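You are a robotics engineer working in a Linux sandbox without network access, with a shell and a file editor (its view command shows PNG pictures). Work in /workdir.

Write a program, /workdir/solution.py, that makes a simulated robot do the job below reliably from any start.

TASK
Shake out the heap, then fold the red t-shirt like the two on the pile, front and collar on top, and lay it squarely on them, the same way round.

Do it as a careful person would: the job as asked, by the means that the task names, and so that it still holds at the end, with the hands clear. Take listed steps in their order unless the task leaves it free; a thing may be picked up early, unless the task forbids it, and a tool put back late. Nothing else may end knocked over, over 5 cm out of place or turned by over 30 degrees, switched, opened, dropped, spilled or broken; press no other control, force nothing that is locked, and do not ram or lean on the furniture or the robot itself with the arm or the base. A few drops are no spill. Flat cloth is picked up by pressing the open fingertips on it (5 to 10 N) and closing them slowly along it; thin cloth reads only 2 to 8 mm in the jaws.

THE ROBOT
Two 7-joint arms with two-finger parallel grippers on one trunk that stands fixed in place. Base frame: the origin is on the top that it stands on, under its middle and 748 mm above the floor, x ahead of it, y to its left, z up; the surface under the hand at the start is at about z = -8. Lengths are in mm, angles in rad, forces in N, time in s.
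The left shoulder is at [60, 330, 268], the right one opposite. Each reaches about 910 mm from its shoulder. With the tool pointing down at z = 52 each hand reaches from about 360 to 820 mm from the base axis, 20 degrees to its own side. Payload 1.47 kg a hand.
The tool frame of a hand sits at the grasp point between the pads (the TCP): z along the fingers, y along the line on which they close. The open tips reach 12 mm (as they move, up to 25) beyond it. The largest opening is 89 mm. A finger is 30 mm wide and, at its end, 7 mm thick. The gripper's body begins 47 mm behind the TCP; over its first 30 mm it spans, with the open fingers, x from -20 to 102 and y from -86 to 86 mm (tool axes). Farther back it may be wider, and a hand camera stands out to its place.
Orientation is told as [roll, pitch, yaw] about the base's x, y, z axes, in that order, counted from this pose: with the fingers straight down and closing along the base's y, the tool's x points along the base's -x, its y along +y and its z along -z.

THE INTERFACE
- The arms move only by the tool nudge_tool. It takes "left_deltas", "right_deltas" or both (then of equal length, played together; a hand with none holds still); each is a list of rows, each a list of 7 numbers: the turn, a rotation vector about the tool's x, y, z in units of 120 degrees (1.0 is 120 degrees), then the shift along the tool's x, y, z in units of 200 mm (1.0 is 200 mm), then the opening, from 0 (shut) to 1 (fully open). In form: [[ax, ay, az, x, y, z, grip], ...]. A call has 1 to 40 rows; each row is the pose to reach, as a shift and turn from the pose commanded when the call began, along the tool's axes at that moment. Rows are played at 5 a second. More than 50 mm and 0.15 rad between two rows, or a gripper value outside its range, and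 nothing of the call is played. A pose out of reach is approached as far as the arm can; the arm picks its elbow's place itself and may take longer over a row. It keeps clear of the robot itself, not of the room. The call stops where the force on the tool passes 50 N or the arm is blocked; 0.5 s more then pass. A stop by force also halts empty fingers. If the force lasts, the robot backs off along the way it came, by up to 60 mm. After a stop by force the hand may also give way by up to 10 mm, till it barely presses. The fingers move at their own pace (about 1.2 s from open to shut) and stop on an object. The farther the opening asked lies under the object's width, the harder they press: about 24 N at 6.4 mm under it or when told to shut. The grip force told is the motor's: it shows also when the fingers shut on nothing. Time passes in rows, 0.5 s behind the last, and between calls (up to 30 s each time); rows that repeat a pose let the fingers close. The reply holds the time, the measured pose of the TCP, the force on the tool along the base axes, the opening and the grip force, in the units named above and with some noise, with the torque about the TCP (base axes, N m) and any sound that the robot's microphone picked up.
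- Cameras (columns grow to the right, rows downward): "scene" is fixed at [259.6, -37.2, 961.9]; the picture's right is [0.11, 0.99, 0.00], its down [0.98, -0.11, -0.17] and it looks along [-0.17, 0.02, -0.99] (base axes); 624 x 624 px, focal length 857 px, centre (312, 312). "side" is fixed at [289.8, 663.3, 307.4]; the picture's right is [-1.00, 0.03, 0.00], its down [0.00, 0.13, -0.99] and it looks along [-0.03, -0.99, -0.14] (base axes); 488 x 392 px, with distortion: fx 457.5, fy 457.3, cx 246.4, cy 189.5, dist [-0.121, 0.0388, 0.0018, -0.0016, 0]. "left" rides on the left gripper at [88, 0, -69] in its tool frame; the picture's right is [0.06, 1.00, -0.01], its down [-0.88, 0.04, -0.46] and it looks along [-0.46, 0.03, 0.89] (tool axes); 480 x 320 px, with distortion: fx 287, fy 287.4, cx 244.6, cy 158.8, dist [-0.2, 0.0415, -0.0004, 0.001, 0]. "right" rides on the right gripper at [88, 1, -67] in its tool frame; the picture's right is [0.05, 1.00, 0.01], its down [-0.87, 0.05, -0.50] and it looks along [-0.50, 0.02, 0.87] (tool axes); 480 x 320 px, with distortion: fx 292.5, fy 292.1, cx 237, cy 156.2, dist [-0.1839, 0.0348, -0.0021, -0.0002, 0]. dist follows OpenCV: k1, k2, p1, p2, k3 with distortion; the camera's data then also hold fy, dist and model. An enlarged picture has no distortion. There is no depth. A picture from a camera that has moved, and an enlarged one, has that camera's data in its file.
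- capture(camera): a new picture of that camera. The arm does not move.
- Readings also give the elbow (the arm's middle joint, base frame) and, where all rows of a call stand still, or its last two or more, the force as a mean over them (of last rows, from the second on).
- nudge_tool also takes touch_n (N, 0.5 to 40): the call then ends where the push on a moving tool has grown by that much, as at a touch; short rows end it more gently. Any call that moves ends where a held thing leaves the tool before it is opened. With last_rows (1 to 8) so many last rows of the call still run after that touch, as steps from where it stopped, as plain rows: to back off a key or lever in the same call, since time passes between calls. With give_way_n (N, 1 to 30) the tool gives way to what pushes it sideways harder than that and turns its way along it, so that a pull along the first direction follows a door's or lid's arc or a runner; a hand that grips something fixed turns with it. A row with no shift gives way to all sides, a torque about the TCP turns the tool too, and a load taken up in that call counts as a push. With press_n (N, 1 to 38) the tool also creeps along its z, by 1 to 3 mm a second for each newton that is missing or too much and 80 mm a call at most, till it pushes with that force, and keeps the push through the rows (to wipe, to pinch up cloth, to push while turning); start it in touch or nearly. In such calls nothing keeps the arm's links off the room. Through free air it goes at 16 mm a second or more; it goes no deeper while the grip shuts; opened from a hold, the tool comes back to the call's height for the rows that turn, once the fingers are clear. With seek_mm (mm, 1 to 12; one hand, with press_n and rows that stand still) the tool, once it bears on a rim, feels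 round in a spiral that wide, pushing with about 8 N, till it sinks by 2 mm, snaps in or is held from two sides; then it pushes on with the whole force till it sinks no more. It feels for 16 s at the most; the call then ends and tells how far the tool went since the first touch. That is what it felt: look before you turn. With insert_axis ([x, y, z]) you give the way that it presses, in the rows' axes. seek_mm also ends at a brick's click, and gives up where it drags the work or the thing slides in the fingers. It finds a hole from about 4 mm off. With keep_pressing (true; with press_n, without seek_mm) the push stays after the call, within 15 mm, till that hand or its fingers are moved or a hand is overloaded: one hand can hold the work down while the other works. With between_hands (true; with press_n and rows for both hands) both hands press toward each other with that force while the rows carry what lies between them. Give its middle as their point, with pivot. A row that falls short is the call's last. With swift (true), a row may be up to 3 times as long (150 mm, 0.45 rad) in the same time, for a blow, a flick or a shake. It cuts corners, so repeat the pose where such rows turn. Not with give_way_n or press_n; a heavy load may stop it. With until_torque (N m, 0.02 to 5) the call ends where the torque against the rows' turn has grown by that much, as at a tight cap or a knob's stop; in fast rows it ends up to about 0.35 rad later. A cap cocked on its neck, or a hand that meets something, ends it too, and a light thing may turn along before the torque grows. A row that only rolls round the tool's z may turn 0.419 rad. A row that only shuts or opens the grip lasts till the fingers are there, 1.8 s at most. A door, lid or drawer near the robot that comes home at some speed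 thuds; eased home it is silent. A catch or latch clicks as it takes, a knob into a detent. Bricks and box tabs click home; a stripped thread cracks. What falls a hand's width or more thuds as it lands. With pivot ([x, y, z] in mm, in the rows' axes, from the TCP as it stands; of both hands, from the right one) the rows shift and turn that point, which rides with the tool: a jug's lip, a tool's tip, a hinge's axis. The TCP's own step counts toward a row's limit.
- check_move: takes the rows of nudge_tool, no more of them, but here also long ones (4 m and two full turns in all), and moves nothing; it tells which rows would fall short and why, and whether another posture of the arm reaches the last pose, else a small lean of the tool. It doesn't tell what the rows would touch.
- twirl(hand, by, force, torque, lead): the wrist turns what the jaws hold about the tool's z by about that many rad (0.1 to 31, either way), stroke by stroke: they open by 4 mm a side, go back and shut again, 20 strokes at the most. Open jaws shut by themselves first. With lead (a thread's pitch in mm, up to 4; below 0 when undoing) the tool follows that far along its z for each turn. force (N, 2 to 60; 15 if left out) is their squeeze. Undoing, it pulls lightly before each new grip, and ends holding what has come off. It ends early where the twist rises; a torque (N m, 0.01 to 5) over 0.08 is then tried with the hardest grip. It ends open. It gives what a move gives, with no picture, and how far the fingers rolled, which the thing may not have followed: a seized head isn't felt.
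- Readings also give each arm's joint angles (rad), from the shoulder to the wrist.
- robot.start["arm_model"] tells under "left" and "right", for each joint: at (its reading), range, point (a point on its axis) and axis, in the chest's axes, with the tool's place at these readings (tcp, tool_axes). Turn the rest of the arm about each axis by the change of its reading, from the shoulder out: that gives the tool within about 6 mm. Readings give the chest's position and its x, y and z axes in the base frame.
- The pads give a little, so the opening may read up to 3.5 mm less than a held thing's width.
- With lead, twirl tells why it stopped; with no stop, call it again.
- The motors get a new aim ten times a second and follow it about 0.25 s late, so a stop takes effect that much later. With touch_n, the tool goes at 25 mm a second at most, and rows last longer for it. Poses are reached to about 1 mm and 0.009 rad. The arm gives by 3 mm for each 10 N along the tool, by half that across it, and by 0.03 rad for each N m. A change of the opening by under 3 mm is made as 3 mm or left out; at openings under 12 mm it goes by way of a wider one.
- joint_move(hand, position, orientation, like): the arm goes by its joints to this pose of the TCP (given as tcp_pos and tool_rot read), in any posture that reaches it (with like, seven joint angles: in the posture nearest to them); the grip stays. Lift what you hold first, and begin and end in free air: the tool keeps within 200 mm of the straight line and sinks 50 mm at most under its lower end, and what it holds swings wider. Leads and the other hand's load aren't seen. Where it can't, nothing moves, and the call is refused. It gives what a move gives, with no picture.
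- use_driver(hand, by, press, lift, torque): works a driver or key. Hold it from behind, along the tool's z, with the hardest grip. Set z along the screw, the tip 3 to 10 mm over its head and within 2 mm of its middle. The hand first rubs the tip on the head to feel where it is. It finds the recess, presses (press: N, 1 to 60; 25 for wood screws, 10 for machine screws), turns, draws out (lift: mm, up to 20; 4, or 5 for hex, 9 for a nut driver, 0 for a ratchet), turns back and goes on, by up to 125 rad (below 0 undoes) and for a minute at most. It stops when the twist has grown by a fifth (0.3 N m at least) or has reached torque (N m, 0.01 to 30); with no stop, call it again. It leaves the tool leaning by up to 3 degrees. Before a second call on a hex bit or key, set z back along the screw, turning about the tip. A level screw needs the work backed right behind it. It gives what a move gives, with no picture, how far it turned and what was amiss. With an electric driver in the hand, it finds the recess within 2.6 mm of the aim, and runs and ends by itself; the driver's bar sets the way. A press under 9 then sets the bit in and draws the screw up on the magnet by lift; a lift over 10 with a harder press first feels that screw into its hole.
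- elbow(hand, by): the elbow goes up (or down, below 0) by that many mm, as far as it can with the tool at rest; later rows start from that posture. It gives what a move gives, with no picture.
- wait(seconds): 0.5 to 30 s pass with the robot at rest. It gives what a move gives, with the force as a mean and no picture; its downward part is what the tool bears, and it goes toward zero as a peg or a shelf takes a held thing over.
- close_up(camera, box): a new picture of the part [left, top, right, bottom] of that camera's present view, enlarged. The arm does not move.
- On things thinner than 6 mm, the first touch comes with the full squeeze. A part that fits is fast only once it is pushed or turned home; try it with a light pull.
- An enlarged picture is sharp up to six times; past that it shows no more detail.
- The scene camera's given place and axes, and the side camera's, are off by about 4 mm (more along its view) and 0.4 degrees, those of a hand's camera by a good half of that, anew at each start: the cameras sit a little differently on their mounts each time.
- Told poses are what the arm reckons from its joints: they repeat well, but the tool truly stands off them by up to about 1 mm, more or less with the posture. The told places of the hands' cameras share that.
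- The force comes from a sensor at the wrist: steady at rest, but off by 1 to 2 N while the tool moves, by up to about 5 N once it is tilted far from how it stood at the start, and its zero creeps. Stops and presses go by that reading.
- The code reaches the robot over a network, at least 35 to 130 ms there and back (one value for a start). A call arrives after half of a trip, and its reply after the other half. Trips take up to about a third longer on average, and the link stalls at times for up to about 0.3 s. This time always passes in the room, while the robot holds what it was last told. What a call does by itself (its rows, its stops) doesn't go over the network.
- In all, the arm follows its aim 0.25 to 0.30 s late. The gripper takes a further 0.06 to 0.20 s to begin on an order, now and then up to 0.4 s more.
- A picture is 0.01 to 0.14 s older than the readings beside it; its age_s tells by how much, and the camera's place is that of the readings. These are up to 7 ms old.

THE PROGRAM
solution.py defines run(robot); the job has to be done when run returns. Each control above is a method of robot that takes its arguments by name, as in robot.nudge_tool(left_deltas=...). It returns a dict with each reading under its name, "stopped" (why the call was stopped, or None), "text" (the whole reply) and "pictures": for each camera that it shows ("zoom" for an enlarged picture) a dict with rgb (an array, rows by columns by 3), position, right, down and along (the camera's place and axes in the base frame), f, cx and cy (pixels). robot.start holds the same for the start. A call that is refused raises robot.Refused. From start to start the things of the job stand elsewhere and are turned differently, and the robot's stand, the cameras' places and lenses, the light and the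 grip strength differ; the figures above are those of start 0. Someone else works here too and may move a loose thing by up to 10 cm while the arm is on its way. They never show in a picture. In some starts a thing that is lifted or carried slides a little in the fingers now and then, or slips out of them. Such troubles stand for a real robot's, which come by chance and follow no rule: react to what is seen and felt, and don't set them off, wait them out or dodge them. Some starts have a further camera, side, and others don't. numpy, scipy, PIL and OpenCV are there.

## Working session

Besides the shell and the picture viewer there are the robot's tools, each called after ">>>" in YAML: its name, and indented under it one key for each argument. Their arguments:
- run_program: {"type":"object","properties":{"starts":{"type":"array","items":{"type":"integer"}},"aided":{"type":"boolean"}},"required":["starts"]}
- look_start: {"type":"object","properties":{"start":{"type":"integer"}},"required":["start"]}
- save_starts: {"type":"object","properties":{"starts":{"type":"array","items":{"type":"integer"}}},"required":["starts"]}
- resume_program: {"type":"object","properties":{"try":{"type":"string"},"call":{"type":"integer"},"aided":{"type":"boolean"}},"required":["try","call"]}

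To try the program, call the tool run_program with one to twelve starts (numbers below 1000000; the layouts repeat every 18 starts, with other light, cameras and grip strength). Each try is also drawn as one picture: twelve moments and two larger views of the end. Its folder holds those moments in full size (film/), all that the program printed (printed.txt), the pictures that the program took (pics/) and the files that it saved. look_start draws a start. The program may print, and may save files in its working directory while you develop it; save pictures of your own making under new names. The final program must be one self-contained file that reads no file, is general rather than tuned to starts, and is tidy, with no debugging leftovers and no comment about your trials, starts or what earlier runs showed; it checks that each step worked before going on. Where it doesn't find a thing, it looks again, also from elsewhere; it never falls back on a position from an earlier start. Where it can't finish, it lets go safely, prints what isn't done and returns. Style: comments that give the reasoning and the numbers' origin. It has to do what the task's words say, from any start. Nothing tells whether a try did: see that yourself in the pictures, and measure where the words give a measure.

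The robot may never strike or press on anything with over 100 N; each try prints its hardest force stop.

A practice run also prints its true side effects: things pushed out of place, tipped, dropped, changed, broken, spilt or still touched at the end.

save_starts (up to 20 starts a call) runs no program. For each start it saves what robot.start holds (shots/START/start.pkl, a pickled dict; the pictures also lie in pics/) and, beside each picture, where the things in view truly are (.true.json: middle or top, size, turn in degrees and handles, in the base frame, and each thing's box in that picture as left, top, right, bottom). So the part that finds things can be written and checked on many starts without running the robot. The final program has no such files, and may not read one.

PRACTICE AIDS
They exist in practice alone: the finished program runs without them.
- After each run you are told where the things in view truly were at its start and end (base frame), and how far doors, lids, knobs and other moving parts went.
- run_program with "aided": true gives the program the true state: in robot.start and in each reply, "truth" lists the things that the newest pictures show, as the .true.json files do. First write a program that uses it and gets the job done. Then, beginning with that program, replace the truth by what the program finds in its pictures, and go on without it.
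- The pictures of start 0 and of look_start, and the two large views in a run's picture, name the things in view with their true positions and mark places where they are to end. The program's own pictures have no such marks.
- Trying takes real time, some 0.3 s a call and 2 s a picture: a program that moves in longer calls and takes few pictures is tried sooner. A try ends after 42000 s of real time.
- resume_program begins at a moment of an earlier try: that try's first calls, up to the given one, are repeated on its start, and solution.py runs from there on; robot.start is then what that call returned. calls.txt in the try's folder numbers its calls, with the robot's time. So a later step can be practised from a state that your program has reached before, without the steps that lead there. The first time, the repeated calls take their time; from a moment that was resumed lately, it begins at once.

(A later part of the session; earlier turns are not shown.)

```bash
cd /workdir && cat src/d_plan.py
```

```text
# ---------------------------------------------------------------- planning the handling
# Limp cloth stays flat only between two hands, so every step is a pair of Grips and a pair of
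# tracks: pinch, carry, let go.

class Grip:
    """A pinch across an edge: one fingertip lands `gap` outside it, the other `bite` inside.
    The outer one does the travelling, so the cloth farther in stays where it is."""

    def __init__(self, edge, out, bite, gap):
        self.out, self.jaw, self.opening = out, angle_of(out), bite + gap
        self.middle = edge + out * (gap - bite) / 2
        self.held = edge - out * (bite - 3)

    def press(self, z, tilt=0.0):
        return Station(self.middle, z, self.jaw, self.opening, pressing=True, tilt=tilt)


def edge_grip(outline, inside, out, bite, gap=8.0):
    """The Grip on the edge that lies along `out` from a place, be that edge ragged or aslant."""
    reach = outline.reach(inside + np.outer([-10, 0, 10], left_of(out)), out)
    spread = min(reach.max() - reach[1], 12)
    return Grip(inside + (reach[1] + spread) * out, out, bite + spread, gap)


def end_grips(body, overs, bite, gap=8.0):
    return [edge_grip(body.outline, body.at(60.0, over), -body.up, bite, gap) for over in overs]


def hem_grips(body):
    return end_grips(body, np.array([1, -1]) * (body.width / 2 - 17), 24)


Tip = collections.namedtuple("Tip", "place out bluntness")      # a square corner's bluntness is 0.25


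def find_tips(outline, room):
    """The Tips of an outline, but for those on the pile: a pinch would take the yellow shirt along."""
    hull = cv2.convexHull(outline.edge.astype(np.float32))
    cloth = outline.grid.place(np.argwhere(outline.mask))
    tips = []
    for tip in cv2.approxPolyDP(hull, 4, True)[:, 0].astype(float):
        near = cloth[norm(cloth - tip) < 35]
        if room.off_pile(near.mean(0)) > 20:
            tips.append(Tip(tip, unit(tip - near.mean(0)), max(len(near) * outline.grid.cell ** 2 / (PI * 35 ** 2), 0.25)))
    return tips


def tip_pairs(tips, body, ends, width, chance):
    """Pairs of tips, most promising first: the aim is a hold by both sleeves, which squares the
    whole shirt. If its `body` is made out, they are the tips that stand out at its top. In a heap,
    sharp tips far apart are likely to be corners. Once it has hung from two `ends` (the newer one
    first), the tip that hung lowest is sure to be one; with one of those ends it should span the
    hem, or the sleeves, which are 1.5 times as wide. Some `chance` keeps this from going in circles."""
    def merit(a, b):
        if body:
            return dot(a - b, body.across) + 0.5 * dot(a + b, body.up) + chance.uniform(0, 15)
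        if ends is None:
            return norm(a - b)
        depth = abs(dot(a - ends[0], left_of(unit(ends[1] - ends[0]))))
        misfit = abs(norm(a - b) - np.array([0.95, 1.42]) * width).min()      # a pinched end stays rumpled
        return 2 * depth - (np.maximum(norm(ends - b), 50) + (0, 20)).min() - min(misfit, 80) + chance.uniform(0, 30)

    pairs = (itertools.combinations if ends is None and not body else itertools.permutations)(tips, 2)
    return sorted(((a, b) for a, b in pairs if norm(a.place - b.place) > 150),
                  key=lambda pair: 200 * sum(tip.bluntness for tip in pair) - merit(*(tip.place for tip in pair)))


def tip_grips(pair, bite):
    """Ways (handicap, Grips) to pinch two tips. Aslant, a hand can lean away from the trunk."""
    return [(15 * abs(np.array(slants)).sum(), [Grip(tip, heading(angle_of(out) + slant), bite, 0)
                                                for (tip, out, _), slant in zip(pair, slants)])
            for slants in itertools.product((0, 0.5, -0.5), repeat=2)]


TAUT, SINKING, HALF_DOWN, LETTING_GO = -9, -7, -5, -3       # Stations of a track, counted from its end


def letting_go(xy, z, jaw, way, lean, sweep, rise):
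    """The pinched edge stands up between the fingers. They open while moving on along `way`, so
    that the trailing one tips it over. Meanwhile they `rise` only enough to clear cloth ahead."""
    opening = 42
    return [Station(xy, z, jaw, 0, lean * way), Station(xy + sweep * way, z + rise, jaw, opening, lean * way),
            Station(xy + 1.25 * sweep * way, z + 55, jaw, opening, lean * way)]


def turning(places, heights, jaw, turn):
    """Stations on which two held points, given at its start and end, make a level turn as one."""
    start, end = np.array(places)
    half = (start[0] - start[1]) / 2
    shares = np.linspace(0, 1, 2 + int(max(abs(turn) / 0.7, norm(end - start).max() / 220)))
    return [[Station((1 - k) * start.mean(0) + k * end.mean(0) + side * norm(half) * heading(angle_of(half) + k * turn),
                     np.interp(k, [0, 1], heights), jaw[index] + k * turn) for k in shares]
            for index, side in enumerate((1, -1))]


def fold_track(grip, target, way, z, thickness, rise, sweep=40.0, pull=0.0):
    """Turn an edge over, if need be after pulling the whole shirt the other way. The arc is 3/4
    as high as a half circle, which leaves the flap slack, so that it does not drag the rest; the
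    hand tips over with it."""
    start, travel, jaw = grip.held - pull * way, target - grip.held, grip.jaw + wrap(angle_of(-way) - grip.jaw)
    pulling = [Station(place, z + 14, grip.jaw) for place in (grip.held, start)] if pull else []
    arc = [Station(start + travel * (1 - np.cos(a)) / 2, z + thickness * a / PI + 0.375 * norm(travel) * np.sin(a),
                   np.interp(a, [0, 0.6 * PI], [grip.jaw, jaw]), lean=0.5 * way * a / PI)
           for a in np.linspace(0, PI, 6)[1:-1]]
    return [grip.press(z), *pulling, *arc, *letting_go(start + travel, z + thickness, jaw, way, 0.5, sweep, rise)]


def strip_widths(room):
    """At the hem and at the shoulders. The flaps open by some 4 mm each while the packet hangs,
    so the strip is folded that much narrower than the pile; its hem end, which will lie
    underneath, a little more so."""
    return room.pile.width - np.array([14.0, 8.0])


def near_side(up):
    return -1 if left_of(up)[0] > 0 else 1


def first_crease(body, side, room):
    """How far off the body's axis it is to lie, at the hem and at the shoulders, for hem and
    collar to be in the strip's middle. The light, open shirt follows the hands by 3 mm."""
    return strip_widths(room) / 2 + 3 + [0, 0.85 * side * collar_middle(body)]


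def second_crease(body, side, room):
    along = np.linspace(0.08, 0.85, 24) * body.length
    level, slope, _ = fit_line(along, body.outline.reach(body.at(along), -side * body.across))
    return strip_widths(room) - level - slope * along[[0, -1]]


def side_folds(body, side, crease, room, pull=0.0):
    """Ways to fold one side in, sleeve and all. A hand that takes its corner aslant can lean
    another way, and so reach farther."""
    out = side * body.across
    shoulder = np.clip(body.top(side * (body.width / 2 + 19)) - 14, 0.76 * body.length, 0.86 * body.length)
    lowers = [(50 * slant[1] ** 2, edge_grip(body.outline, body.corners[side] + 20 * (body.up - out),
                                             slant @ [out, -body.up], 24 / slant.max()))
              for slant in heading(np.array([0, 0.7, 1.3]))]
    uppers = [(0, edge_grip(body.outline, body.at(shoulder), out, 32)),
              (90, edge_grip(body.outline, body.at(shoulder - 15, side * (body.width / 2 - 12)), unit(out + body.up), 32))]
    ways = []
    for pair in itertools.product(lowers, uppers):
        handicaps, grips = zip(*pair)
        # The hand at the shoulder has to clear the other sleeve.
        tracks = [fold_track(g, g.held - 2 * (dot(g.held - body.hem, out) - line - 1) * out, -out, room.level, 11, rise, pull=pull)
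                  for g, line, rise in zip(grips, crease, (7, PAR['sleeve_rise']))]
        ways.append((sum(handicaps), (grips, tracks)))
    return ways


def hem_folds(body, room):
    """Ways to fold the strip in half, hem to collar. The turn of this pack takes up 12 mm. The
    collar's half is left short, since the pinch that lifts the packet rolls the fold on."""
    reach = 2 * (body.length - room.pile.length + PAR['roll']) - 12
    grips = end_grips(body, np.array([1, -1]) * (body.width / 2 - PAR['hem_in']), 28)
    targets = [g.held + body.up * (reach - 2 * dot(g.held - body.hem, body.up)) for g in grips]
    return [(40 - sweep, (grips, [fold_track(*pair, body.up, room.level + 2, 18, PAR['hem_rise'], sweep) for pair in zip(grips, targets)]))
            for sweep in (40, 22)]


def laying(held, jaws, span, hang, tail, way, turn, room, doubt=0.0):
    """Tracks that take a hanging shirt from two places and lay it down along `way`, its lowest
    part at `tail`. The hands sink as fast as they advance, so that the cloth is neither dragged
    nor slack. It is expected to `hang` so far, or up to `doubt` farther."""
    half = np.outer([1, -1], heading(angle_of(held[0] - held[1]) + turn)) * span / 2
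    z, top = room.level, room.pile_top + hang + doubt
    tracks = turning([held, tail - (25 + 0.4 * doubt) * way + half], [top + 25, top], jaws, turn)
    for jaw, track, end in zip(np.add(jaws, turn), tracks, tail + half):
        track += [Station(end + along * way, z + up, jaw)
                  for along, up in ((10, hang), (45, hang - 25), (hang / 2 + 15, hang / 2), (hang - 15, 24))]
        track += letting_go(end + (hang + 3) * way, z + 6, jaw, way, 0.0, 36, 2)
    return tracks


def lay_tracks(grips, span, hang, tail, way, turn, room, doubt=0.0, pinch_at=None):
    """Lift the shirt clear by two Grips, turn it over the middle of its new place, draw the
    hands `span` apart there, and lay it down."""
    held, jaws = np.array([g.held for g in grips]), np.array([g.jaw for g in grips])
    half = np.outer([0.5, -0.5], heading(angle_of(held[0] - held[1]) + turn))
    middle = tail + way * hang / 2
    # Rise over the cloth, not over its edge, lest it be swept across the bench.
    inward = -np.mean([g.out for g in grips], 0) * hang / 2
    aloft = held + ((inward + middle - held.mean(0)) / 2 if pinch_at is None else inward)
    low, top = room.level if pinch_at is None else pinch_at, room.pile_top + hang + doubt + 25
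    turns = turning([aloft, middle + half * norm(held[0] - held[1])], [top, top], jaws, turn)
    lays = laying(middle + half * span, jaws + turn, span, hang, tail, way, 0.0, room, doubt)
    return [[grip.press(low), Station(grip.held + 0.25 * inward, low + 0.3 * hang, grip.jaw), *turned, lay[0], *lay[SINKING - 1:]]
            for grip, turned, lay in zip(grips, turns, lays)]


Stacking = collections.namedtuple("Stacking", "room overs cut shift sweep")


def stacking_tracks(stacking, jaw):
    """Lay the packet, which hangs from its fold with the collar down, on the pile from the
    collar's end. Where there is no room for that, the start is cut short or the whole is
    shifted. Some 30 mm of the packet's length are up between the fingers."""
    room, overs, cut, shift, sweep = stacking
    pile, z = room.pile, room.pile_top
    hang, end = pile.length - 10, PAR['end'] + shift
    path = [(hang - 12, hang + 32), (hang - 34, hang - 4), (hang - 78, hang - 36), (0.35 * hang, 0.45 * hang), (16, 33)]
    tracks = []
    for over in overs:
        tracks.append([Station(pile.at(end + min(along, hang - 12 - cut * (1 + 0.15 * k)), over), z + up, jaw)
                       for k, (along, up) in enumerate(path)]
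                      + letting_go(pile.at(end, over), z + 13, jaw, -pile.up, 0.5, sweep, PAR['rise']))
    return tracks


def best_cost(tracks, room, begun=None):
    return next(plan_tracks(tracks, room, begun))[0]


def cheapest(options, *costs, usual=0.0):
    """Of (handicap, option) pairs, the (total, option) with the least handicap plus costs. Costs
    are worked out one by one, always for the option that leads. With each that is still unknown
    taken to be `usual`, a good option is followed up before all others have been begun."""
    queue = sorted((handicap + usual * len(costs), k, 0) for k, (handicap, _) in enumerate(options))
    while queue[0][2] < len(costs):
        total, k, done = queue[0]
        heapq.heapreplace(queue, (total - usual + costs[done](options[k][1]), k, done + 1))
    return queue[0][0], options[queue[0][1]][1]


def easiest(ways, room, stations=None):
    """The (cost, (grips, tracks)) of the best way to do a step, judged by its first `stations`."""
    return cheapest(ways, lambda way: best_cost([track[:stations] for track in way[1]], room))


def stackings(room):
    """Ways (handicap, Stacking) to lay a packet on the pile, the best first."""
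    wide = room.pile.width / 2 - PAR['carry_in']
    return [((a + b) / 3 + excess(cut, 7) + abs(shift) + (40 - sweep) / 3, Stacking(room, (wide - a, b - wide), cut, shift, sweep))
            for a, b, cut, shift, sweep in itertools.product((0, 18), (0, 18), (0, 14, 28), (0, 8, -8), (40, 30, 20))]


def stacking_cost(stacking):
    return best_cost(stacking_tracks(stacking, angle_of(stacking.room.pile.up)), stacking.room)


def carry(packet, stacking):
    """Lift the face-down packet by its fold and lay it down the other way, which turns it over.
    Gives the cost, the Grips and the tracks."""
    room = stacking.room
    overs = np.array(stacking.overs) - (PAR['taut'], -PAR['taut'])     # so that the fold is drawn taut
    grips = end_grips(packet, -overs, PAR['bite'], 12)
    held, jaw = np.array([g.held for g in grips]), grips[0].jaw
    turn = wrap(angle_of(room.pile.up) - jaw)
    ends = stacking_tracks(stacking, jaw + turn)
    start, z = [track[0].pose[:2] for track in ends], ends[0][0].pose[2]
    hang = room.pile.length - 10
    middles = turning([held + 0.55 * hang * packet.up, start], [z, z], [jaw, jaw], turn)
    tracks = [[g.press(room.level + 5 - 20 * PAR['tilt'], PAR['tilt']), Station(g.held + 0.12 * hang * packet.up, room.level + 0.3 * hang, jaw),
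               *middle[:-1], *end] for g, middle, end in zip(grips, middles, ends)]
    return best_cost(tracks, room), grips, tracks


# Half outlines, in lengths and half widths, and the mm that each point wants to keep from other
# things: 25 for fingertips, less where cloth only lies.
SHIRT_SHAPE = np.array([[0, 0.3, 25], [0, 1, 25], [0.2, 1, 10], [0.4, 1, 10], [0.62, 1, 10], [0.68, 1.33, -10],
                        [0.8, 1.2, 20], [0.9, 0.88, 10], [0.95, 0.56, 15], [1, 0.3, 15], [1, 0, 15]])
OBLONG = np.array([[0, 0, 25], [0, 1, 25], [0.5, 1, 25], [1, 1, 25], [1, 0, 25]])


def figure(shape, hem, up, width, length):
    both = np.vstack([shape, shape[::-1] * [1, -1, 1]])[:, :2] * [length, width / 2]
    return np.asarray(hem)[..., None, :] + both @ np.array([up, left_of(up)])


def crowding(shape, hem, up, width, length, room):
    """What it costs to lay a figure there. Cloth clings to cloth and snags on loose things, so
    these and the pile count the most."""
    rim = figure(shape, hem, up, width, length)
    inside = (rim[..., ::2, :] + rim.mean(-2, keepdims=True)) / 2
    nearest = room.off_things(np.linspace(rim, np.roll(rim, 1, -2), 4, endpoint=False)).min((0, -1))
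    return (excess(np.r_[shape[:, 2], shape[::-1, 2]] - room.margin(rim), 7).sum(-1) + excess(25 - nearest, 1.4)
            + excess(25 - room.margin(inside), 7).sum(-1) + excess(35 - room.off_pile(rim), 3.5).sum(-1))


def free_places(shape, width, length, room, handicap):
    """Ways (handicap, (hem, up)) to lay a figure on the bench. Of places within 25 mm of each
    other only the best is kept."""
    middles = Grid((380, 0), (160, 340), 10.0).places().reshape(-1, 2)
    options = []
    for up in heading(np.radians(np.arange(0, 360, 10))):
        hems = middles - up * length / 2
        costs = crowding(shape, hems, up, width, length, room) + norm((middles - (360, 0)) / (70, 200)) ** 2 + handicap(up)
        for _ in range(20):
            best = costs.argmin()
            options.append((costs[best], (hems[best], up)))
            costs[norm(hems - hems[best]) < 25] = np.inf
    return options


def plan_shifting(body, turns, margin, *costs):
    """The cheapest (cost, (by, turn)) of moving folded cloth over the bench, within a `margin`."""
    shifts, options = Grid((0, 0), 300, 20.0).places().reshape(-1, 2), []
    for turn in turns:
        handicaps = norm(shifts) / 3 + 40 * abs(turn)
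        for k in (0.25, 0.5, 0.75, 1):
            up = heading(angle_of(body.up) + k * turn)
            rims = figure(OBLONG, body.outline.middle + k * shifts - up * body.length / 2, up, body.width, body.length)
            handicaps = handicaps + excess(20 * k - margin(rims), 4).sum(-1)
        options += [(cost, (by, turn)) for cost, by in zip(handicaps, shifts) if cost < UNSAFE or not by.any()]
    return cheapest(options, *costs, usual=15)


def sliding(packet, by, turn, room):
    """The Stations on which two pressed fingertips shift and turn the packet, which is some 18 mm
    thick. They bear ahead of its middle, since it is too limp to be pushed."""
    return [Station(packet.outline.middle + k * by + 45 * heading(angle_of(by) + (k - 0.5) * turn), room.level + 28,
                    angle_of(by) + PI / 2 + (k - 0.5) * turn, 85, pressing=True) for k in (0, 0.5, 1)]


def plan_sliding(packet, stacking):
    """The (cost, (by, turn)) that brings the packet to where it can be carried from."""
    room = stacking.room
    return plan_shifting(packet, np.linspace(-1.2, 1.2, 9), room.margin,
                         lambda way: single_handed(sliding(packet, *way, room), room)[0],
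                         lambda way: carry(packet.moved(*way), stacking)[0])


def pushing(pile, by, room):
    """The Nudges that push the pile by its lowest shirt, in line with its middle, and back off.
    The other shirts ride on that one."""
    way = unit(by)
    out = min((pile.up, -pile.up, pile.across, -pile.across), key=lambda side: dot(side, way))
    edge = pile.outline.middle - pile.outline.reach(pile.outline.middle, -way) * way + 2 * out
    return [Nudge(place, room.level + 3, out) for place in (edge + 35 * out, edge, edge + by, edge + by + 30 * out)]


def plan_fetching(room, packet_middle=(-999, 0)):
    """Where the pile has to be for both hands to work on it with ease, which is mostly where it
    lies. Gives the shift to there and the Stacking."""
    def margin(places):         # the packet is under 300 mm across
        return np.minimum(room.grid.read(room.margins, places, -99), norm(places - packet_middle) - 150)

    def push_cost(pile, by):        # pushed aslant, it would turn
        nudges, slant = pushing(pile, by, room), abs(wrap(angle_of(by) - angle_of(pile.up), PI / 2))
        return (single_handed(nudges, room.with_pile(None))[0] + excess(slant - 0.2, 0.03)
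                + excess(50 - off_feet(np.array([nudge.pose[:2] for nudge in nudges])).min(), 0.5))

    def moved(by):
        return stackings(room.with_pile(room.pile.moved(by)))

    cost, stacking = cheapest(stackings(room), stacking_cost)
    say('stacking', cost, stacking[1:])  #D
    if cost > AWKWARD / 2:
        # Cramped hands would crease the packet, so their cost counts thrice.
        least, (by, _) = plan_shifting(room.pile, [0.0], margin, lambda way: push_cost(room.pile, way[0]),
                                       lambda way: 3 * stacking_cost(moved(way[0])[0][1]),
                                       lambda way: push_cost(room.pile.moved(way[0]), -way[0]))
        say('fetching', least, by)  #D
        if least < min(3 * cost, UNSAFE):
            return by, cheapest(moved(by), stacking_cost)[1]
    if cost > UNSAFE:
        raise Impossible("the pile cannot be reached with both hands")
    return np.zeros(2), stacking


def pulled(hem, up, pull):
    return hem + pull * near_side(up) * left_of(up), up


def with_pulls(handicap, place, width, length, room):
    """Options (handicap, (hem, up, pull)). The hands cannot work as near to a wall as the shirt
    can lie, but can pull it off by the side that is folded first."""
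    return [(handicap + (pull and 25 + pull / 2 + 0.4 * crowding(SHIRT_SHAPE, *pulled(*place, pull), width, length, room)),
             (*place, pull)) for pull in (0, 30, 55, 80)]


def folding_costs(width, length, stacking, room, stations=None, body=None):
    """For each step of folding and stacking, a function that tells what it costs the arms if
    the shirt lies at (hem, up) and is pulled so far. Unless its body is seen, it is sketched."""
    def sketch(hem, up, shape, wide, long):
        end = hem + (length - long) * up
        if body and shape is SHIRT_SHAPE:
            return body.moved(hem - body.hem)
        grid = Grid(hem + up * length / 2, 250, 3.0, up)
        cells = (figure(shape, end, up, wide, long) - grid.origin) @ grid.axes.T / grid.cell
        mask = cv2.fillPoly(np.zeros(grid.shape, np.uint8), [cells[:, ::-1].round().astype(np.int32)], 1)
        return Body(Outline(grid, mask > 0), end, up, wide)

    def sides(hem, up, which, pull):
        return side_folds(sketch(hem, up, SHIRT_SHAPE, width, length), which * near_side(up), strip / 2, room, pull)

    def cost(ways):
        return easiest(ways, room, stations)[0]

    def carrying(place):        # a packet that lies badly can be slid, but must leave room for the pile
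        packet = sketch(*pulled(*place), OBLONG, strip[1], length / 2)
        return min(carry(packet, stacking)[0], EXTRA_STEP) + excess(30 - stacking.room.off_pile(packet.outline.edge).min(), 3)

    strip = strip_widths(room)
    return [lambda place: cost(sides(*pulled(*place), -1, 0)),
            lambda place: cost(hem_folds(sketch(*pulled(*place), OBLONG, strip[1], length), room)),
            lambda place: cost(sides(*place[:2], 1, place[2])), carrying]


def opening_hang(span, width, length):
    """The wider a shirt is held, the less far it hangs: 2/3 of its length by its sleeves' ends."""
    return length * min(0.66 * 1.3 * width / span, 0.94)


def plan_opening(held, pointing, span, width, length, room, tracks, begun=None):
    """The (cost, tracks) that lay out a shirt which is held by two tips. These are mostly the
    sleeves' ends, so they should point against the pile's collar: the last lay turns the shirt
    over. Else it is laid the way the tips are `pointing`, so that they do not fold back."""
    def laid(place):
        turn = wrap(angle_of(left_of(place[1])) - angle_of(held[0] - held[1]), PI)
        return tracks(span, hang, *place, turn, room, doubt=30)

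    hang = opening_hang(span, width, length)
    ahead = unit(left_of(held[0] - held[1]))
    ahead *= np.sign(dot(ahead, pointing))
    wide = max(span / width, 1.0) + 0.05
    shape = np.array([[0.1, 0.3, 25], [0.1, 1, 35], [0.4, 1, 20], [0.7, 1.1, 10], [1.08, wide, 25], [1.08, 0.7, 10], [1.08, 0.25, 10]])
    options = free_places(shape, width, hang, room,
                          lambda up: 20 + 20 * dot(up, room.pile.up) + 20 * up[1] ** 2 + 25 * (dot(up, ahead) < 0))
    cost, place = cheapest(options, lambda place: best_cost(laid(place), room, begun), usual=8)
    say('opening', cost, place, norm(held[0] - held[1]))  #D
    return cost, laid(place)


def plan_unstacking(packet, room):
    """Grips and tracks that take the packet off the pile again. These level, narrow pinches in
    its thick end do not get down to the yellow shirt."""
    z = room.pile_top + 8
    ways = [(inset + abs(a - b) / 2, end_grips(packet, (packet.width / 2 - a, b - packet.width / 2), inset + 28, 2 - inset))
            for inset in (0, 25, 50) for a, b in ((22, 22), (22, 44), (44, 22))]
    grips = cheapest(ways, lambda pair: best_cost([[grip.press(z)] for grip in pair], room))[1]
    hang = packet.length - dot(grips[0].held - packet.hem, packet.up)

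    def tracks(place):
        turn = wrap(angle_of(place[1]) - grips[0].jaw, PI)
        return lay_tracks(grips, norm(grips[0].held - grips[1].held), hang, *place, turn, room, 2 * (packet.length - hang), z)

    places = free_places(OBLONG, 1.6 * packet.width, 1.3 * packet.length, room, lambda up: 0)
    return grips, tracks(cheapest(places, lambda place: best_cost([track[3:] for track in tracks(place)], room), usual=20)[1])


def plan_spreading(grips, flip, width, length, stacking, room):
    """The (cost, tracks) of laying a shirt, held by its hem, where it can best be folded. If the
    arms cannot turn it that far at once, it is turned as far as they can."""
    def tracks(hem, up):
        turn = wrap(angle_of(up if flip else -up) - grips[0].jaw)
        span = norm(grips[0].held - grips[1].held) + 10         # taut, so that the hem does not sag
        return lay_tracks(grips, span, length - 20, hem + (length + 5) * up, -up, turn, room)

    def too_far(place):
        return dot(place[1] if flip else -place[1], grips[0].out) < -0.35      # 110 degrees cross the arms

    def moving(place):
        return 0 if too_far(place) else best_cost(tracks(*place[:2]), room)

    spots = free_places(SHIRT_SHAPE, width, length, room, lambda up: 8 + 8 * dot(up, room.pile.up) + 10 * up[1] ** 2)
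    places = [option for cost, spot in spots for option in with_pulls(cost + EXTRA_STEP * too_far(spot), spot, width, length, room)]
    pinching, folding = (folding_costs(width, length, stacking, room, stations) for stations in (1, None))
    cost, place = cheapest(places, *pinching, lambda place: min(moving(place), EXTRA_STEP), *folding, usual=10)
    say('goal', cost, place)  #D
    if too_far(place) or moving(place) > EXTRA_STEP:
        nearer = [(handicap + 100 * norm(spot[1] - place[1]), spot) for handicap, spot in spots if not too_far(spot)]
        cost, place = cost - EXTRA_STEP, cheapest(nearer, moving, usual=8)[1]
        say('spreading', flip, cost, place)  #D
    return cost, tracks(*place[:2])
```

```bash
cd /workdir && sed -n 1,350p src/e_job.py
```

```text
# ---------------------------------------------------------------- looking

class Eyes:
    """Looks straight down with a hand's camera: seen so, the height of the cloth hardly shifts
    its outline, and these cameras are the best calibrated ones."""

    def __init__(self, robot, arms, room):
        self.robot, self.arms, self.room = robot, arms, room
        self.mounts = {}
        for hand in HANDS:
            picture, axes = self.capture(hand), tool_axes(arms.pose[hand])
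            self.mounts[hand] = ((picture["position"] - np.array(robot.start[hand + "_tcp_pos"])) @ axes,
                                 picture["along"] @ axes)

    def capture(self, hand):
        self.hand, self.picture = hand, self.robot.capture(camera=hand)["pictures"][hand]
        return self.picture

    def view_pose(self, hand, middle, height, yaw):
        """The fingers fill the picture's lower corners, so `middle` is put 0.09 rad above its centre."""
        eye, gaze = self.mounts[hand]
        pose = np.array([0, 0, 0, yaw, 0, 0, FULL_OPEN])
        slant = (tool_axes(pose) @ gaze)[:2]
        pose[4:6] = np.arcsin(norm(slant)) * unit(slant)
        axes = tool_axes(pose)
        pose[:3] = [*(middle + 0.09 * height * heading(yaw)), height] - axes @ eye - tcp_offset(pose, axes)
        return pose

    def views(self, hand, middle, height):
        way = middle - SHOULDER[hand][:2]
        options = np.array(list(itertools.product((0, 50, 100), angle_of(way) + np.arange(0.3, 6, 0.25))))
        poses = np.array([self.view_pose(hand, middle, height - lower, yaw) for lower, yaw in options])
        return Choices(hand, poses, options[:, 0] / 15 + norm(way) / 200, self.room, spare=30)

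    def look(self, middle, height):
        """A picture from over that place, or from as near to it as an arm safely gets."""
        for place in np.linspace(middle, (300, 0), 6):
            views = {hand: self.views(hand, place, height) for hand in HANDS}
            hand = min(HANDS, key=lambda h: views[h].cost[0])
            if views[hand].cost[0] < AWKWARD:
                break
        self.arms.open_wide()
        self.arms.reach({hand: views[hand].poses[0], OTHER[hand]: PARKED[OTHER[hand]]})
        return self.capture(hand)

    def enlarge(self, places, z, margin):
        """A close-up, within the last picture, of these places and `margin` mm round them."""
        picture = self.picture
        pixels = project(picture, np.column_stack([places, np.full(len(places), z)]))
        size = np.array(picture["rgb"].shape[1::-1])
        need = np.ptp(pixels, axis=0) + 2 * margin * picture["f"] / (picture["position"][2] - z)
        half = size * min((need / size).max(), 0.95) / 2
        middle = np.clip((pixels.min(0) + pixels.max(0)) / 2, half, size - half)
        box = np.concatenate([middle - half, middle + half]).round().astype(int).tolist()
        return self.robot.close_up(camera=self.hand, box=box)["pictures"]["zoom"]

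    def overviews(self):
        """Ever more pictures of the bench: first of its middle, then from either side."""
        self.arms.open_wide()
        self.arms.reach({h: self.view_pose(h, np.array([375, 210 * SIDE[h]]), 700, PI) for h in HANDS})
        pictures = [self.capture(hand) for hand in HANDS]
        yield pictures
        for place in ((280, 560), (280, -560), (300, 0)):
            pictures.append(self.look(np.array(place, float), 620))
            yield pictures

    def red_in(self, picture, z, grid):
        rgb, seen = grid.view(picture, z)
        mask = red_cloth(rgb, seen & self.room.on_bench(grid.places()), grid.cell)
        # Even a tight heap covers more than a hand's span squared.
        return Outline(grid, mask) if mask is not None and mask.sum() * grid.cell ** 2 > 120 ** 2 else None

    def shirt_places(self, guess):
        if guess is not None:
            yield guess
        for pictures in self.overviews():
            found = [self.red_in(picture, self.room.level + 20, self.room.grid) for picture in pictures[-2:]]
            if any(found):
                yield max(filter(None, found), key=lambda outline: outline.area).middle

    def shirt(self, guess, z, height):
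        """The red shirt's outline, taken to lie at height z."""
        for place in self.shirt_places(guess):
            for _ in range(3):
                rough = self.red_in(self.look(place, height), z, Grid(place, 480, 3.0))
                if rough is None:
                    break
                if norm(rough.middle - place) < 55:
                    return self.red_in(self.enlarge(rough.edge, z, 45), z, Grid(rough.middle, 350)) or rough
                place = rough.middle
        raise Impossible("the red shirt is nowhere to be seen")

    def yellow_places(self, pictures):
        """Where the pile may be, likeliest first. The grain of wood leads by a few grey levels."""
        grid, places = self.room.grid, self.room.grid.places()
        shown = [grid.view(picture, self.room.level + 30) for picture in pictures]
        lead = np.max([yellow_lead(grid, rgb, seen & self.room.on_bench(places)) for rgb, seen in shown], 0)
        lead[places[..., 0] < 50] = 0       # behind the robot's feet
        for _ in range(3):
            if lead.max() > 6:
                place = places.reshape(-1, 2)[lead.argmax()]
                lead[norm(places - place) < 150] = 0
                yield place

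    def pile(self, place, top=None):
        """The pile's top shirt and its height, or None. The outline is that of the shirt's
        rounded sides, 8 mm under its top. Two folded shirts are about 35 mm high."""
        z = self.room.level + 35 if top is None else top
        for _ in range(2):
            self.look(place, 500)
            picture = self.enlarge([place], z, 185)
            pile = find_pile(picture, z - 8, place)
            if pile is None or norm(pile.outline.middle - place) < 40:
                break
            place = pile.outline.middle
        if pile is not None and top is None:
            hand = self.hand
            self.arms.move({hand: [shifted(self.arms.pose[hand], 140 * unit((330, 0) - place + (0, 150 * SIDE[hand])))]})
            self.capture(hand)
            z = matching_height(picture, self.enlarge([place], z, 185), pile.outline.middle, z + np.arange(-20, 31))
            pile = find_pile(picture, z - 8, pile.outline.middle)
        return pile and (pile, z)

    def collar_error(self):
        """How far the collar's end of a half-laid packet lies to the left of the pile's. The
        hanging half hides the far side from each camera, so each judges its own side. An edge
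        that is not seen counts as lying right."""
        pile, errors = self.room.pile, []
        grid = Grid(pile.at(pile.length - 5), (60, 160), axis=pile.up)
        starts = pile.at(pile.length - np.arange(45.0, 60.0))       # just under the shoulders
        for hand in HANDS:
            rgb, seen = grid.view(self.capture(hand), self.room.pile_top + 14)      # halfway up its sides
            red = redness(blur(rgb, 1)) * seen
            mask = largest_part(red > max(0.11, 0.42 * np.percentile(red, 90)))
            if mask.sum() < 1500:
                continue
            side = np.sign(dot(self.arms.pose[hand][:2] - pile.hem, pile.across))
            outward = side * pile.across
            reach = Outline(grid, mask).reach(starts, outward)
            shown = grid.read(1.0 * seen, starts + (reach[:, None] + 4) * outward) * (reach > 0) > 0.5
            error = reach[shown].max(initial=0) - pile.outline.reach(starts, outward).max()
            if shown.mean() > 0.6 and abs(error) < 45:      # else the hanging half is in the way
                errors.append(side * error)
        say('   sides', errors)  #D
        return np.mean(errors or 0)


# ---------------------------------------------------------------- handling the cloth

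class Hands:
    """Carries out pairs of tracks."""

    def __init__(self, arms, eyes, room):
        self.arms, self.eyes, self.room = arms, eyes, room
        self.deeper = 0         # after a miss, the next pinch is set this much farther in
        self.inset = 0          # and so is its outer finger, if that landed on something

    def holding(self):
        """Pinched cloth reads 2 mm or more, empty jaws 0."""
        return [hand for hand in HANDS if self.arms.pose[hand][6] == 0 and self.arms.width(hand) > 0.9]

    def touch_bench(self, shirt_middle):
        """The bench's height, felt at a bare place. The robot stands within about 1 cm of it."""
        room, arms = self.room, self.arms
        places = Grid((390, 0), (120, 480), 20.0).places().reshape(-1, 2)
        clear = np.minimum(room.margin(places), norm(places - shirt_middle) - 200)
        merits = np.minimum(clear, 90) - abs(norm(abs(places) - SHOULDER["left"][:2]) - 370) / 10
        for _ in range(3):
            place = places[merits.argmax()]
            hand = "left" if place[1] > 0 else "right"
            pose = np.array([*place, 20, PI + angle_of(place - SHOULDER[hand][:2]), 0, 0, 40])
            pose = Choices(hand, pose + np.outer(np.linspace(-2.4, 2.4, 9), np.eye(7)[3]), 0.0, room, spare=40).poses[0]
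            arms.reach({hand: shifted(pose, up=130), OTHER[hand]: PARKED[OTHER[hand]]})
            arms.move({hand: [pose]})
            arms.play({hand: [shifted(pose, up=-1.5 * k) for k in range(1, 36)]}, touch_n=3)
            level = arms.pose[hand][2]
            arms.move({hand: [shifted(pose, up=130)]})
            if -26 < level < 12:
                return level
            merits[norm(places - place) < 150] -= 1000
        raise Setback("the bench's top was not felt")

    def approach(self, grips, tracks):
        """Bring the hands over their first Stations, in a way that lets them reach all others.
        Gives each hand's Grip and poses. The controller's check does not know that the elbows are
        raised on the way, so if no plan passes it, an easy one is taken all the same."""
        plans = itertools.takewhile(lambda item: item[0] < UNSAFE, plan_tracks(tracks, self.room))
        doubted = []
        for cost, plan in itertools.chain(itertools.islice(plans, 4), doubted):
            say('plan', cost and round(cost), {h: p[[0, -3]].round(2).tolist() for h, p in plan.items()})  #D
            first = {hand: poses[0] for hand, poses in plan.items()}
            self.arms.reach(stand_off(first, self.room, 140))
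            own = {hand: min(grips, key=lambda g: norm(g.middle - first[hand][:2])) for hand in HANDS}
            paths = {h: [first[h], shifted(first[h], own[h].held - own[h].middle), *plan[h][1:]] for h in HANDS}
            if cost is None or self.arms.can(paths):
                self.arms.move({hand: [shifted(pose, up=75)] for hand, pose in first.items()}, 25)
                return own, plan
            if cost < AWKWARD:
                doubted.append((None, plan))
        raise Setback("the arms cannot do that where the shirt lies")

    def pinch(self, outline, grips, tracks):
        """Press the open fingertips on the cloth and close them along it. Gives the plan."""
        arms, (grips, plan) = self.arms, self.approach(grips, tracks)
        for hand in HANDS:
            moved = drift(self.eyes.capture(hand), plan[hand][0][2] + 6, outline, plan[hand][0][:2], 70, redness)
            say('drift', moved)  #D
            if norm(moved) > 25:
                raise Missed("the shirt has been moved")
        down = {hand: shifted(plan[hand][0], -(self.deeper + self.inset) * grip.out, 4, grip.opening + 2 * self.deeper)
                for hand, grip in grips.items()}
        arms.move({hand: [shifted(pose, up=14)] for hand, pose in down.items()})
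        if not arms.play({hand: [pose] for hand, pose in down.items()}, touch_n=10) and arms.reading["stopped"]:
            self.inset += 12
            raise Missed("something lies under a finger")
        rows = {hand: [shifted(pose, (grips[hand].held - grips[hand].middle) * k, opening=pose[6] * (1 - k))
                       for k in (0, 0, 0, 0, 0.25, 0.5, 0.75, 1, 1)] for hand, pose in arms.pose.items()}
        closed = arms.play(rows, press_n=9.5 if self.deeper else 7)
        arms.trail = [{hand: shifted(pose, up=12) for hand, pose in arms.pose.items()}]
        if not closed or len(self.holding()) < 2:
            self.deeper = min(self.deeper + 4, 8)
            raise Missed("a pinch came up empty")
        self.deeper = self.inset = 0
        return plan

    def follow(self, plan, first, last, stride):
        self.arms.move({hand: poses[first:last] for hand, poses in plan.items()}, stride)
        if len(self.holding()) < 2:
            raise Missed("the shirt slipped out of the fingers")

    def travel(self, plan, first, last, period):
        """Carry hanging cloth in a whole number of its swings (`period` rows), so that it ends still."""
        way = max(norm(np.diff(poses[first - 1:last, :3], axis=0)).sum() for poses in plan.values())
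        self.follow(plan, first, last, max(way, 1) / (period * np.ceil(max(way, 1) / (36 * period))))

    def stretch(self, plan, most):
        """Draw the hands apart until the cloth is taut, then ease it."""
        arms = self.arms
        apart, planned = (plan["left"][k, :2] - plan["right"][k, :2] for k in (TAUT - 1, TAUT))
        rows = {hand: [] for hand in HANDS}
        for span, (hand, poses) in itertools.product(np.linspace(norm(apart), most, 25)[1:], plan.items()):
            share = np.clip((span - norm(apart)) / max(norm(planned) - norm(apart), (most - norm(apart)) / 2), 0, 1)
            pose = poses[TAUT - 1] + share * (poses[TAUT] - poses[TAUT - 1]) * [0, 0, 0, 0, 1, 1, 0]
            rows[hand].append(shifted(pose, SIDE[hand] * unit(apart) * (span - norm(apart)) / 2))
        clear = arms.clear_poses(rows)
        if clear:
            arms.play({hand: rows[hand][:clear] for hand in HANDS}, touch_n=4)
            arms.move({h: [shifted(arms.pose[h], -SIDE[h] * unit(apart) * 8)] for h in HANDS})

    def shake(self):
        arms = self.arms
        arms.play({h: [shifted(arms.pose[h], up=up) for up in (-25, 30, -35, 30, -35, 0)] for h in HANDS}, swift=True)

    def release(self, plan):
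        """The fingers take about 0.6 s to open, so the first three rows are short."""
        paths = {}
        for hand, (*_, down, swept, risen) in plan.items():
            way = unit(swept[:2] - down[:2])
            paths[hand] = [shifted(down, way * by, (swept[2] - down[2]) * by / 16, share * swept[6])
                           for by, share in ((3, 0.6), (8, 1), (16, 1))]
            paths[hand] += [swept, risen]
        self.arms.move(paths)
        self.withdraw()

    def withdraw(self):
        arms = self.arms
        up = np.clip(self.room.level + 170 - min(pose[2] for pose in arms.pose.values()), 0, 120)
        arms.move({hand: [pose] for hand, pose in stand_off(arms.pose, self.room, up).items()})

    def one_hand(self, stations, room):
        """Bring a hand over the first of the Stations that it reaches. Gives it and its poses."""
        _, hand, poses = single_handed(stations, room)
        if poses:
            self.arms.reach(stand_off({hand: poses[0], OTHER[hand]: shifted(PARKED[OTHER[hand]], up=-150)}, room, 150))
            self.arms.move({hand: [shifted(poses[0], up=100)]}, 15)
        return hand, poses

    def slide(self, packet, by, turn):
        """Shift and turn the packet under the fingertips. Their pads hold on it, and its layers on
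        each other, better than it does on the bench; a harder press would shear the layers."""
        arms, (hand, poses) = self.arms, self.one_hand(sliding(packet, by, turn, self.room), self.room)
        if len(poses) < 3:
            raise Setback("no hand can slide the shirt that way")
        arms.move({hand: poses[:1]})
        arms.play({hand: poses[:1] * 16}, press_n=5)
        path = np.linspace(poses[0], poses[-1], min(int(max(norm(by) / 14, abs(turn) / 0.07)) + 2, 39))
        arms.play({hand: [shifted(pose, up=arms.pose[hand][2] - pose[2]) for pose in (*path, path[-1])]}, press_n=5)
        say('slid', by, turn)  #D
        arms.move({hand: [shifted(arms.pose[hand], up=60)]}, 20)
        self.withdraw()

    def push_pile(self, by):
        room = self.room
        hand, poses = self.one_hand(pushing(room.pile, by, room), room.with_pile(None))
        if len(poses) < 4:
            raise Setback("no hand can push the pile that way")
        say('push', by, hand, np.array(poses)[:, :6].round(2).tolist())  #D
        self.arms.move({hand: [shifted(poses[0], up=20), *poses, shifted(poses[-1], up=80)]}, [40, 12, 15, 15, 15, 40])
        self.withdraw()

    def tuck_in(self, body):
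        """Push back a sleeve's end that sticks out over the strip's side. Tells if there was one."""
        along, over = ((body.outline.edge - body.hem) @ np.array([body.up, body.across]).T).T
        k = (abs(over) * (along > body.length / 3)).argmax()
        if abs(over[k]) < body.width / 2 + 11:
            return False
        # The fingers rise over the strip's own edge, which is some 10 mm thick.
        path = (abs(over[k]) + 18, 3), (body.width / 2 + 12, 5), (body.width / 2, 13), (body.width / 2 - 25, 17)
        hand, poses = self.one_hand([Station(body.at(along[k], np.sign(over[k]) * off), self.room.level + up,
                                             angle_of(body.across), pressing=True) for off, up in path], self.room)
        say('tuck', along[k], over[k], len(poses))  #D
        if len(poses) == len(path):
            self.arms.move({hand: [shifted(poses[0], up=20), *poses, shifted(poses[-1], up=60)]}, [40, 15, 15, 15, 15, 40])
        if poses:
            self.withdraw()
        return len(poses) == len(path)

    def pat(self, body):
        """Pat the air out of the shirt on the pile. Fingertips that go down to just under the
        pile's former top press with about 5 N."""
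        places = [body.at(along * body.length, over * body.width) for along, over in (
            (0.3, -0.27), (0.3, 0), (0.3, 0.27), (0.62, 0.27), (0.62, 0), (0.62, -0.27), (0.46, -0.14), (0.46, 0.14))]
        z = max(self.room.pile_top - PAR['pat'], self.room.level + 22)
        hand, poses = self.one_hand([Station(place, z, angle_of(body.up), 34, pressing=True) for place in places], self.room)
        if poses:
            self.arms.move({hand: [shifted(pose, up=up) for pose in poses for up in (70, 30, 0, 0, 35, 70)]})
            self.withdraw()

    def let_go(self):
        """After a setback: take what is held back the way it came, open the fingers and rise."""
        arms = self.arms
        with contextlib.suppress(Setback, arms.robot.Refused):
            if self.holding():
                arms.move({hand: [poses[hand] for poses in reversed(arms.trail)] for hand in HANDS}, 46)
        with contextlib.suppress(Setback, arms.robot.Refused):
            arms.move({h: [shifted(pose, up=up, opening=max(pose[6], 36)) for up in (2, 2, 60)]
                       for h, pose in arms.pose.items()})
            self.withdraw()


# ---------------------------------------------------------------- the job

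class Job:
    """The steps of the task. Each begins with a look, which also checks the step before it."""

    def __init__(self, robot):
        self.room = Room()
        self.arms = Arms(robot, self.room)
        self.eyes = Eyes(robot, self.arms, self.room)
        self.hands = Hands(self.arms, self.eyes, self.room)
```

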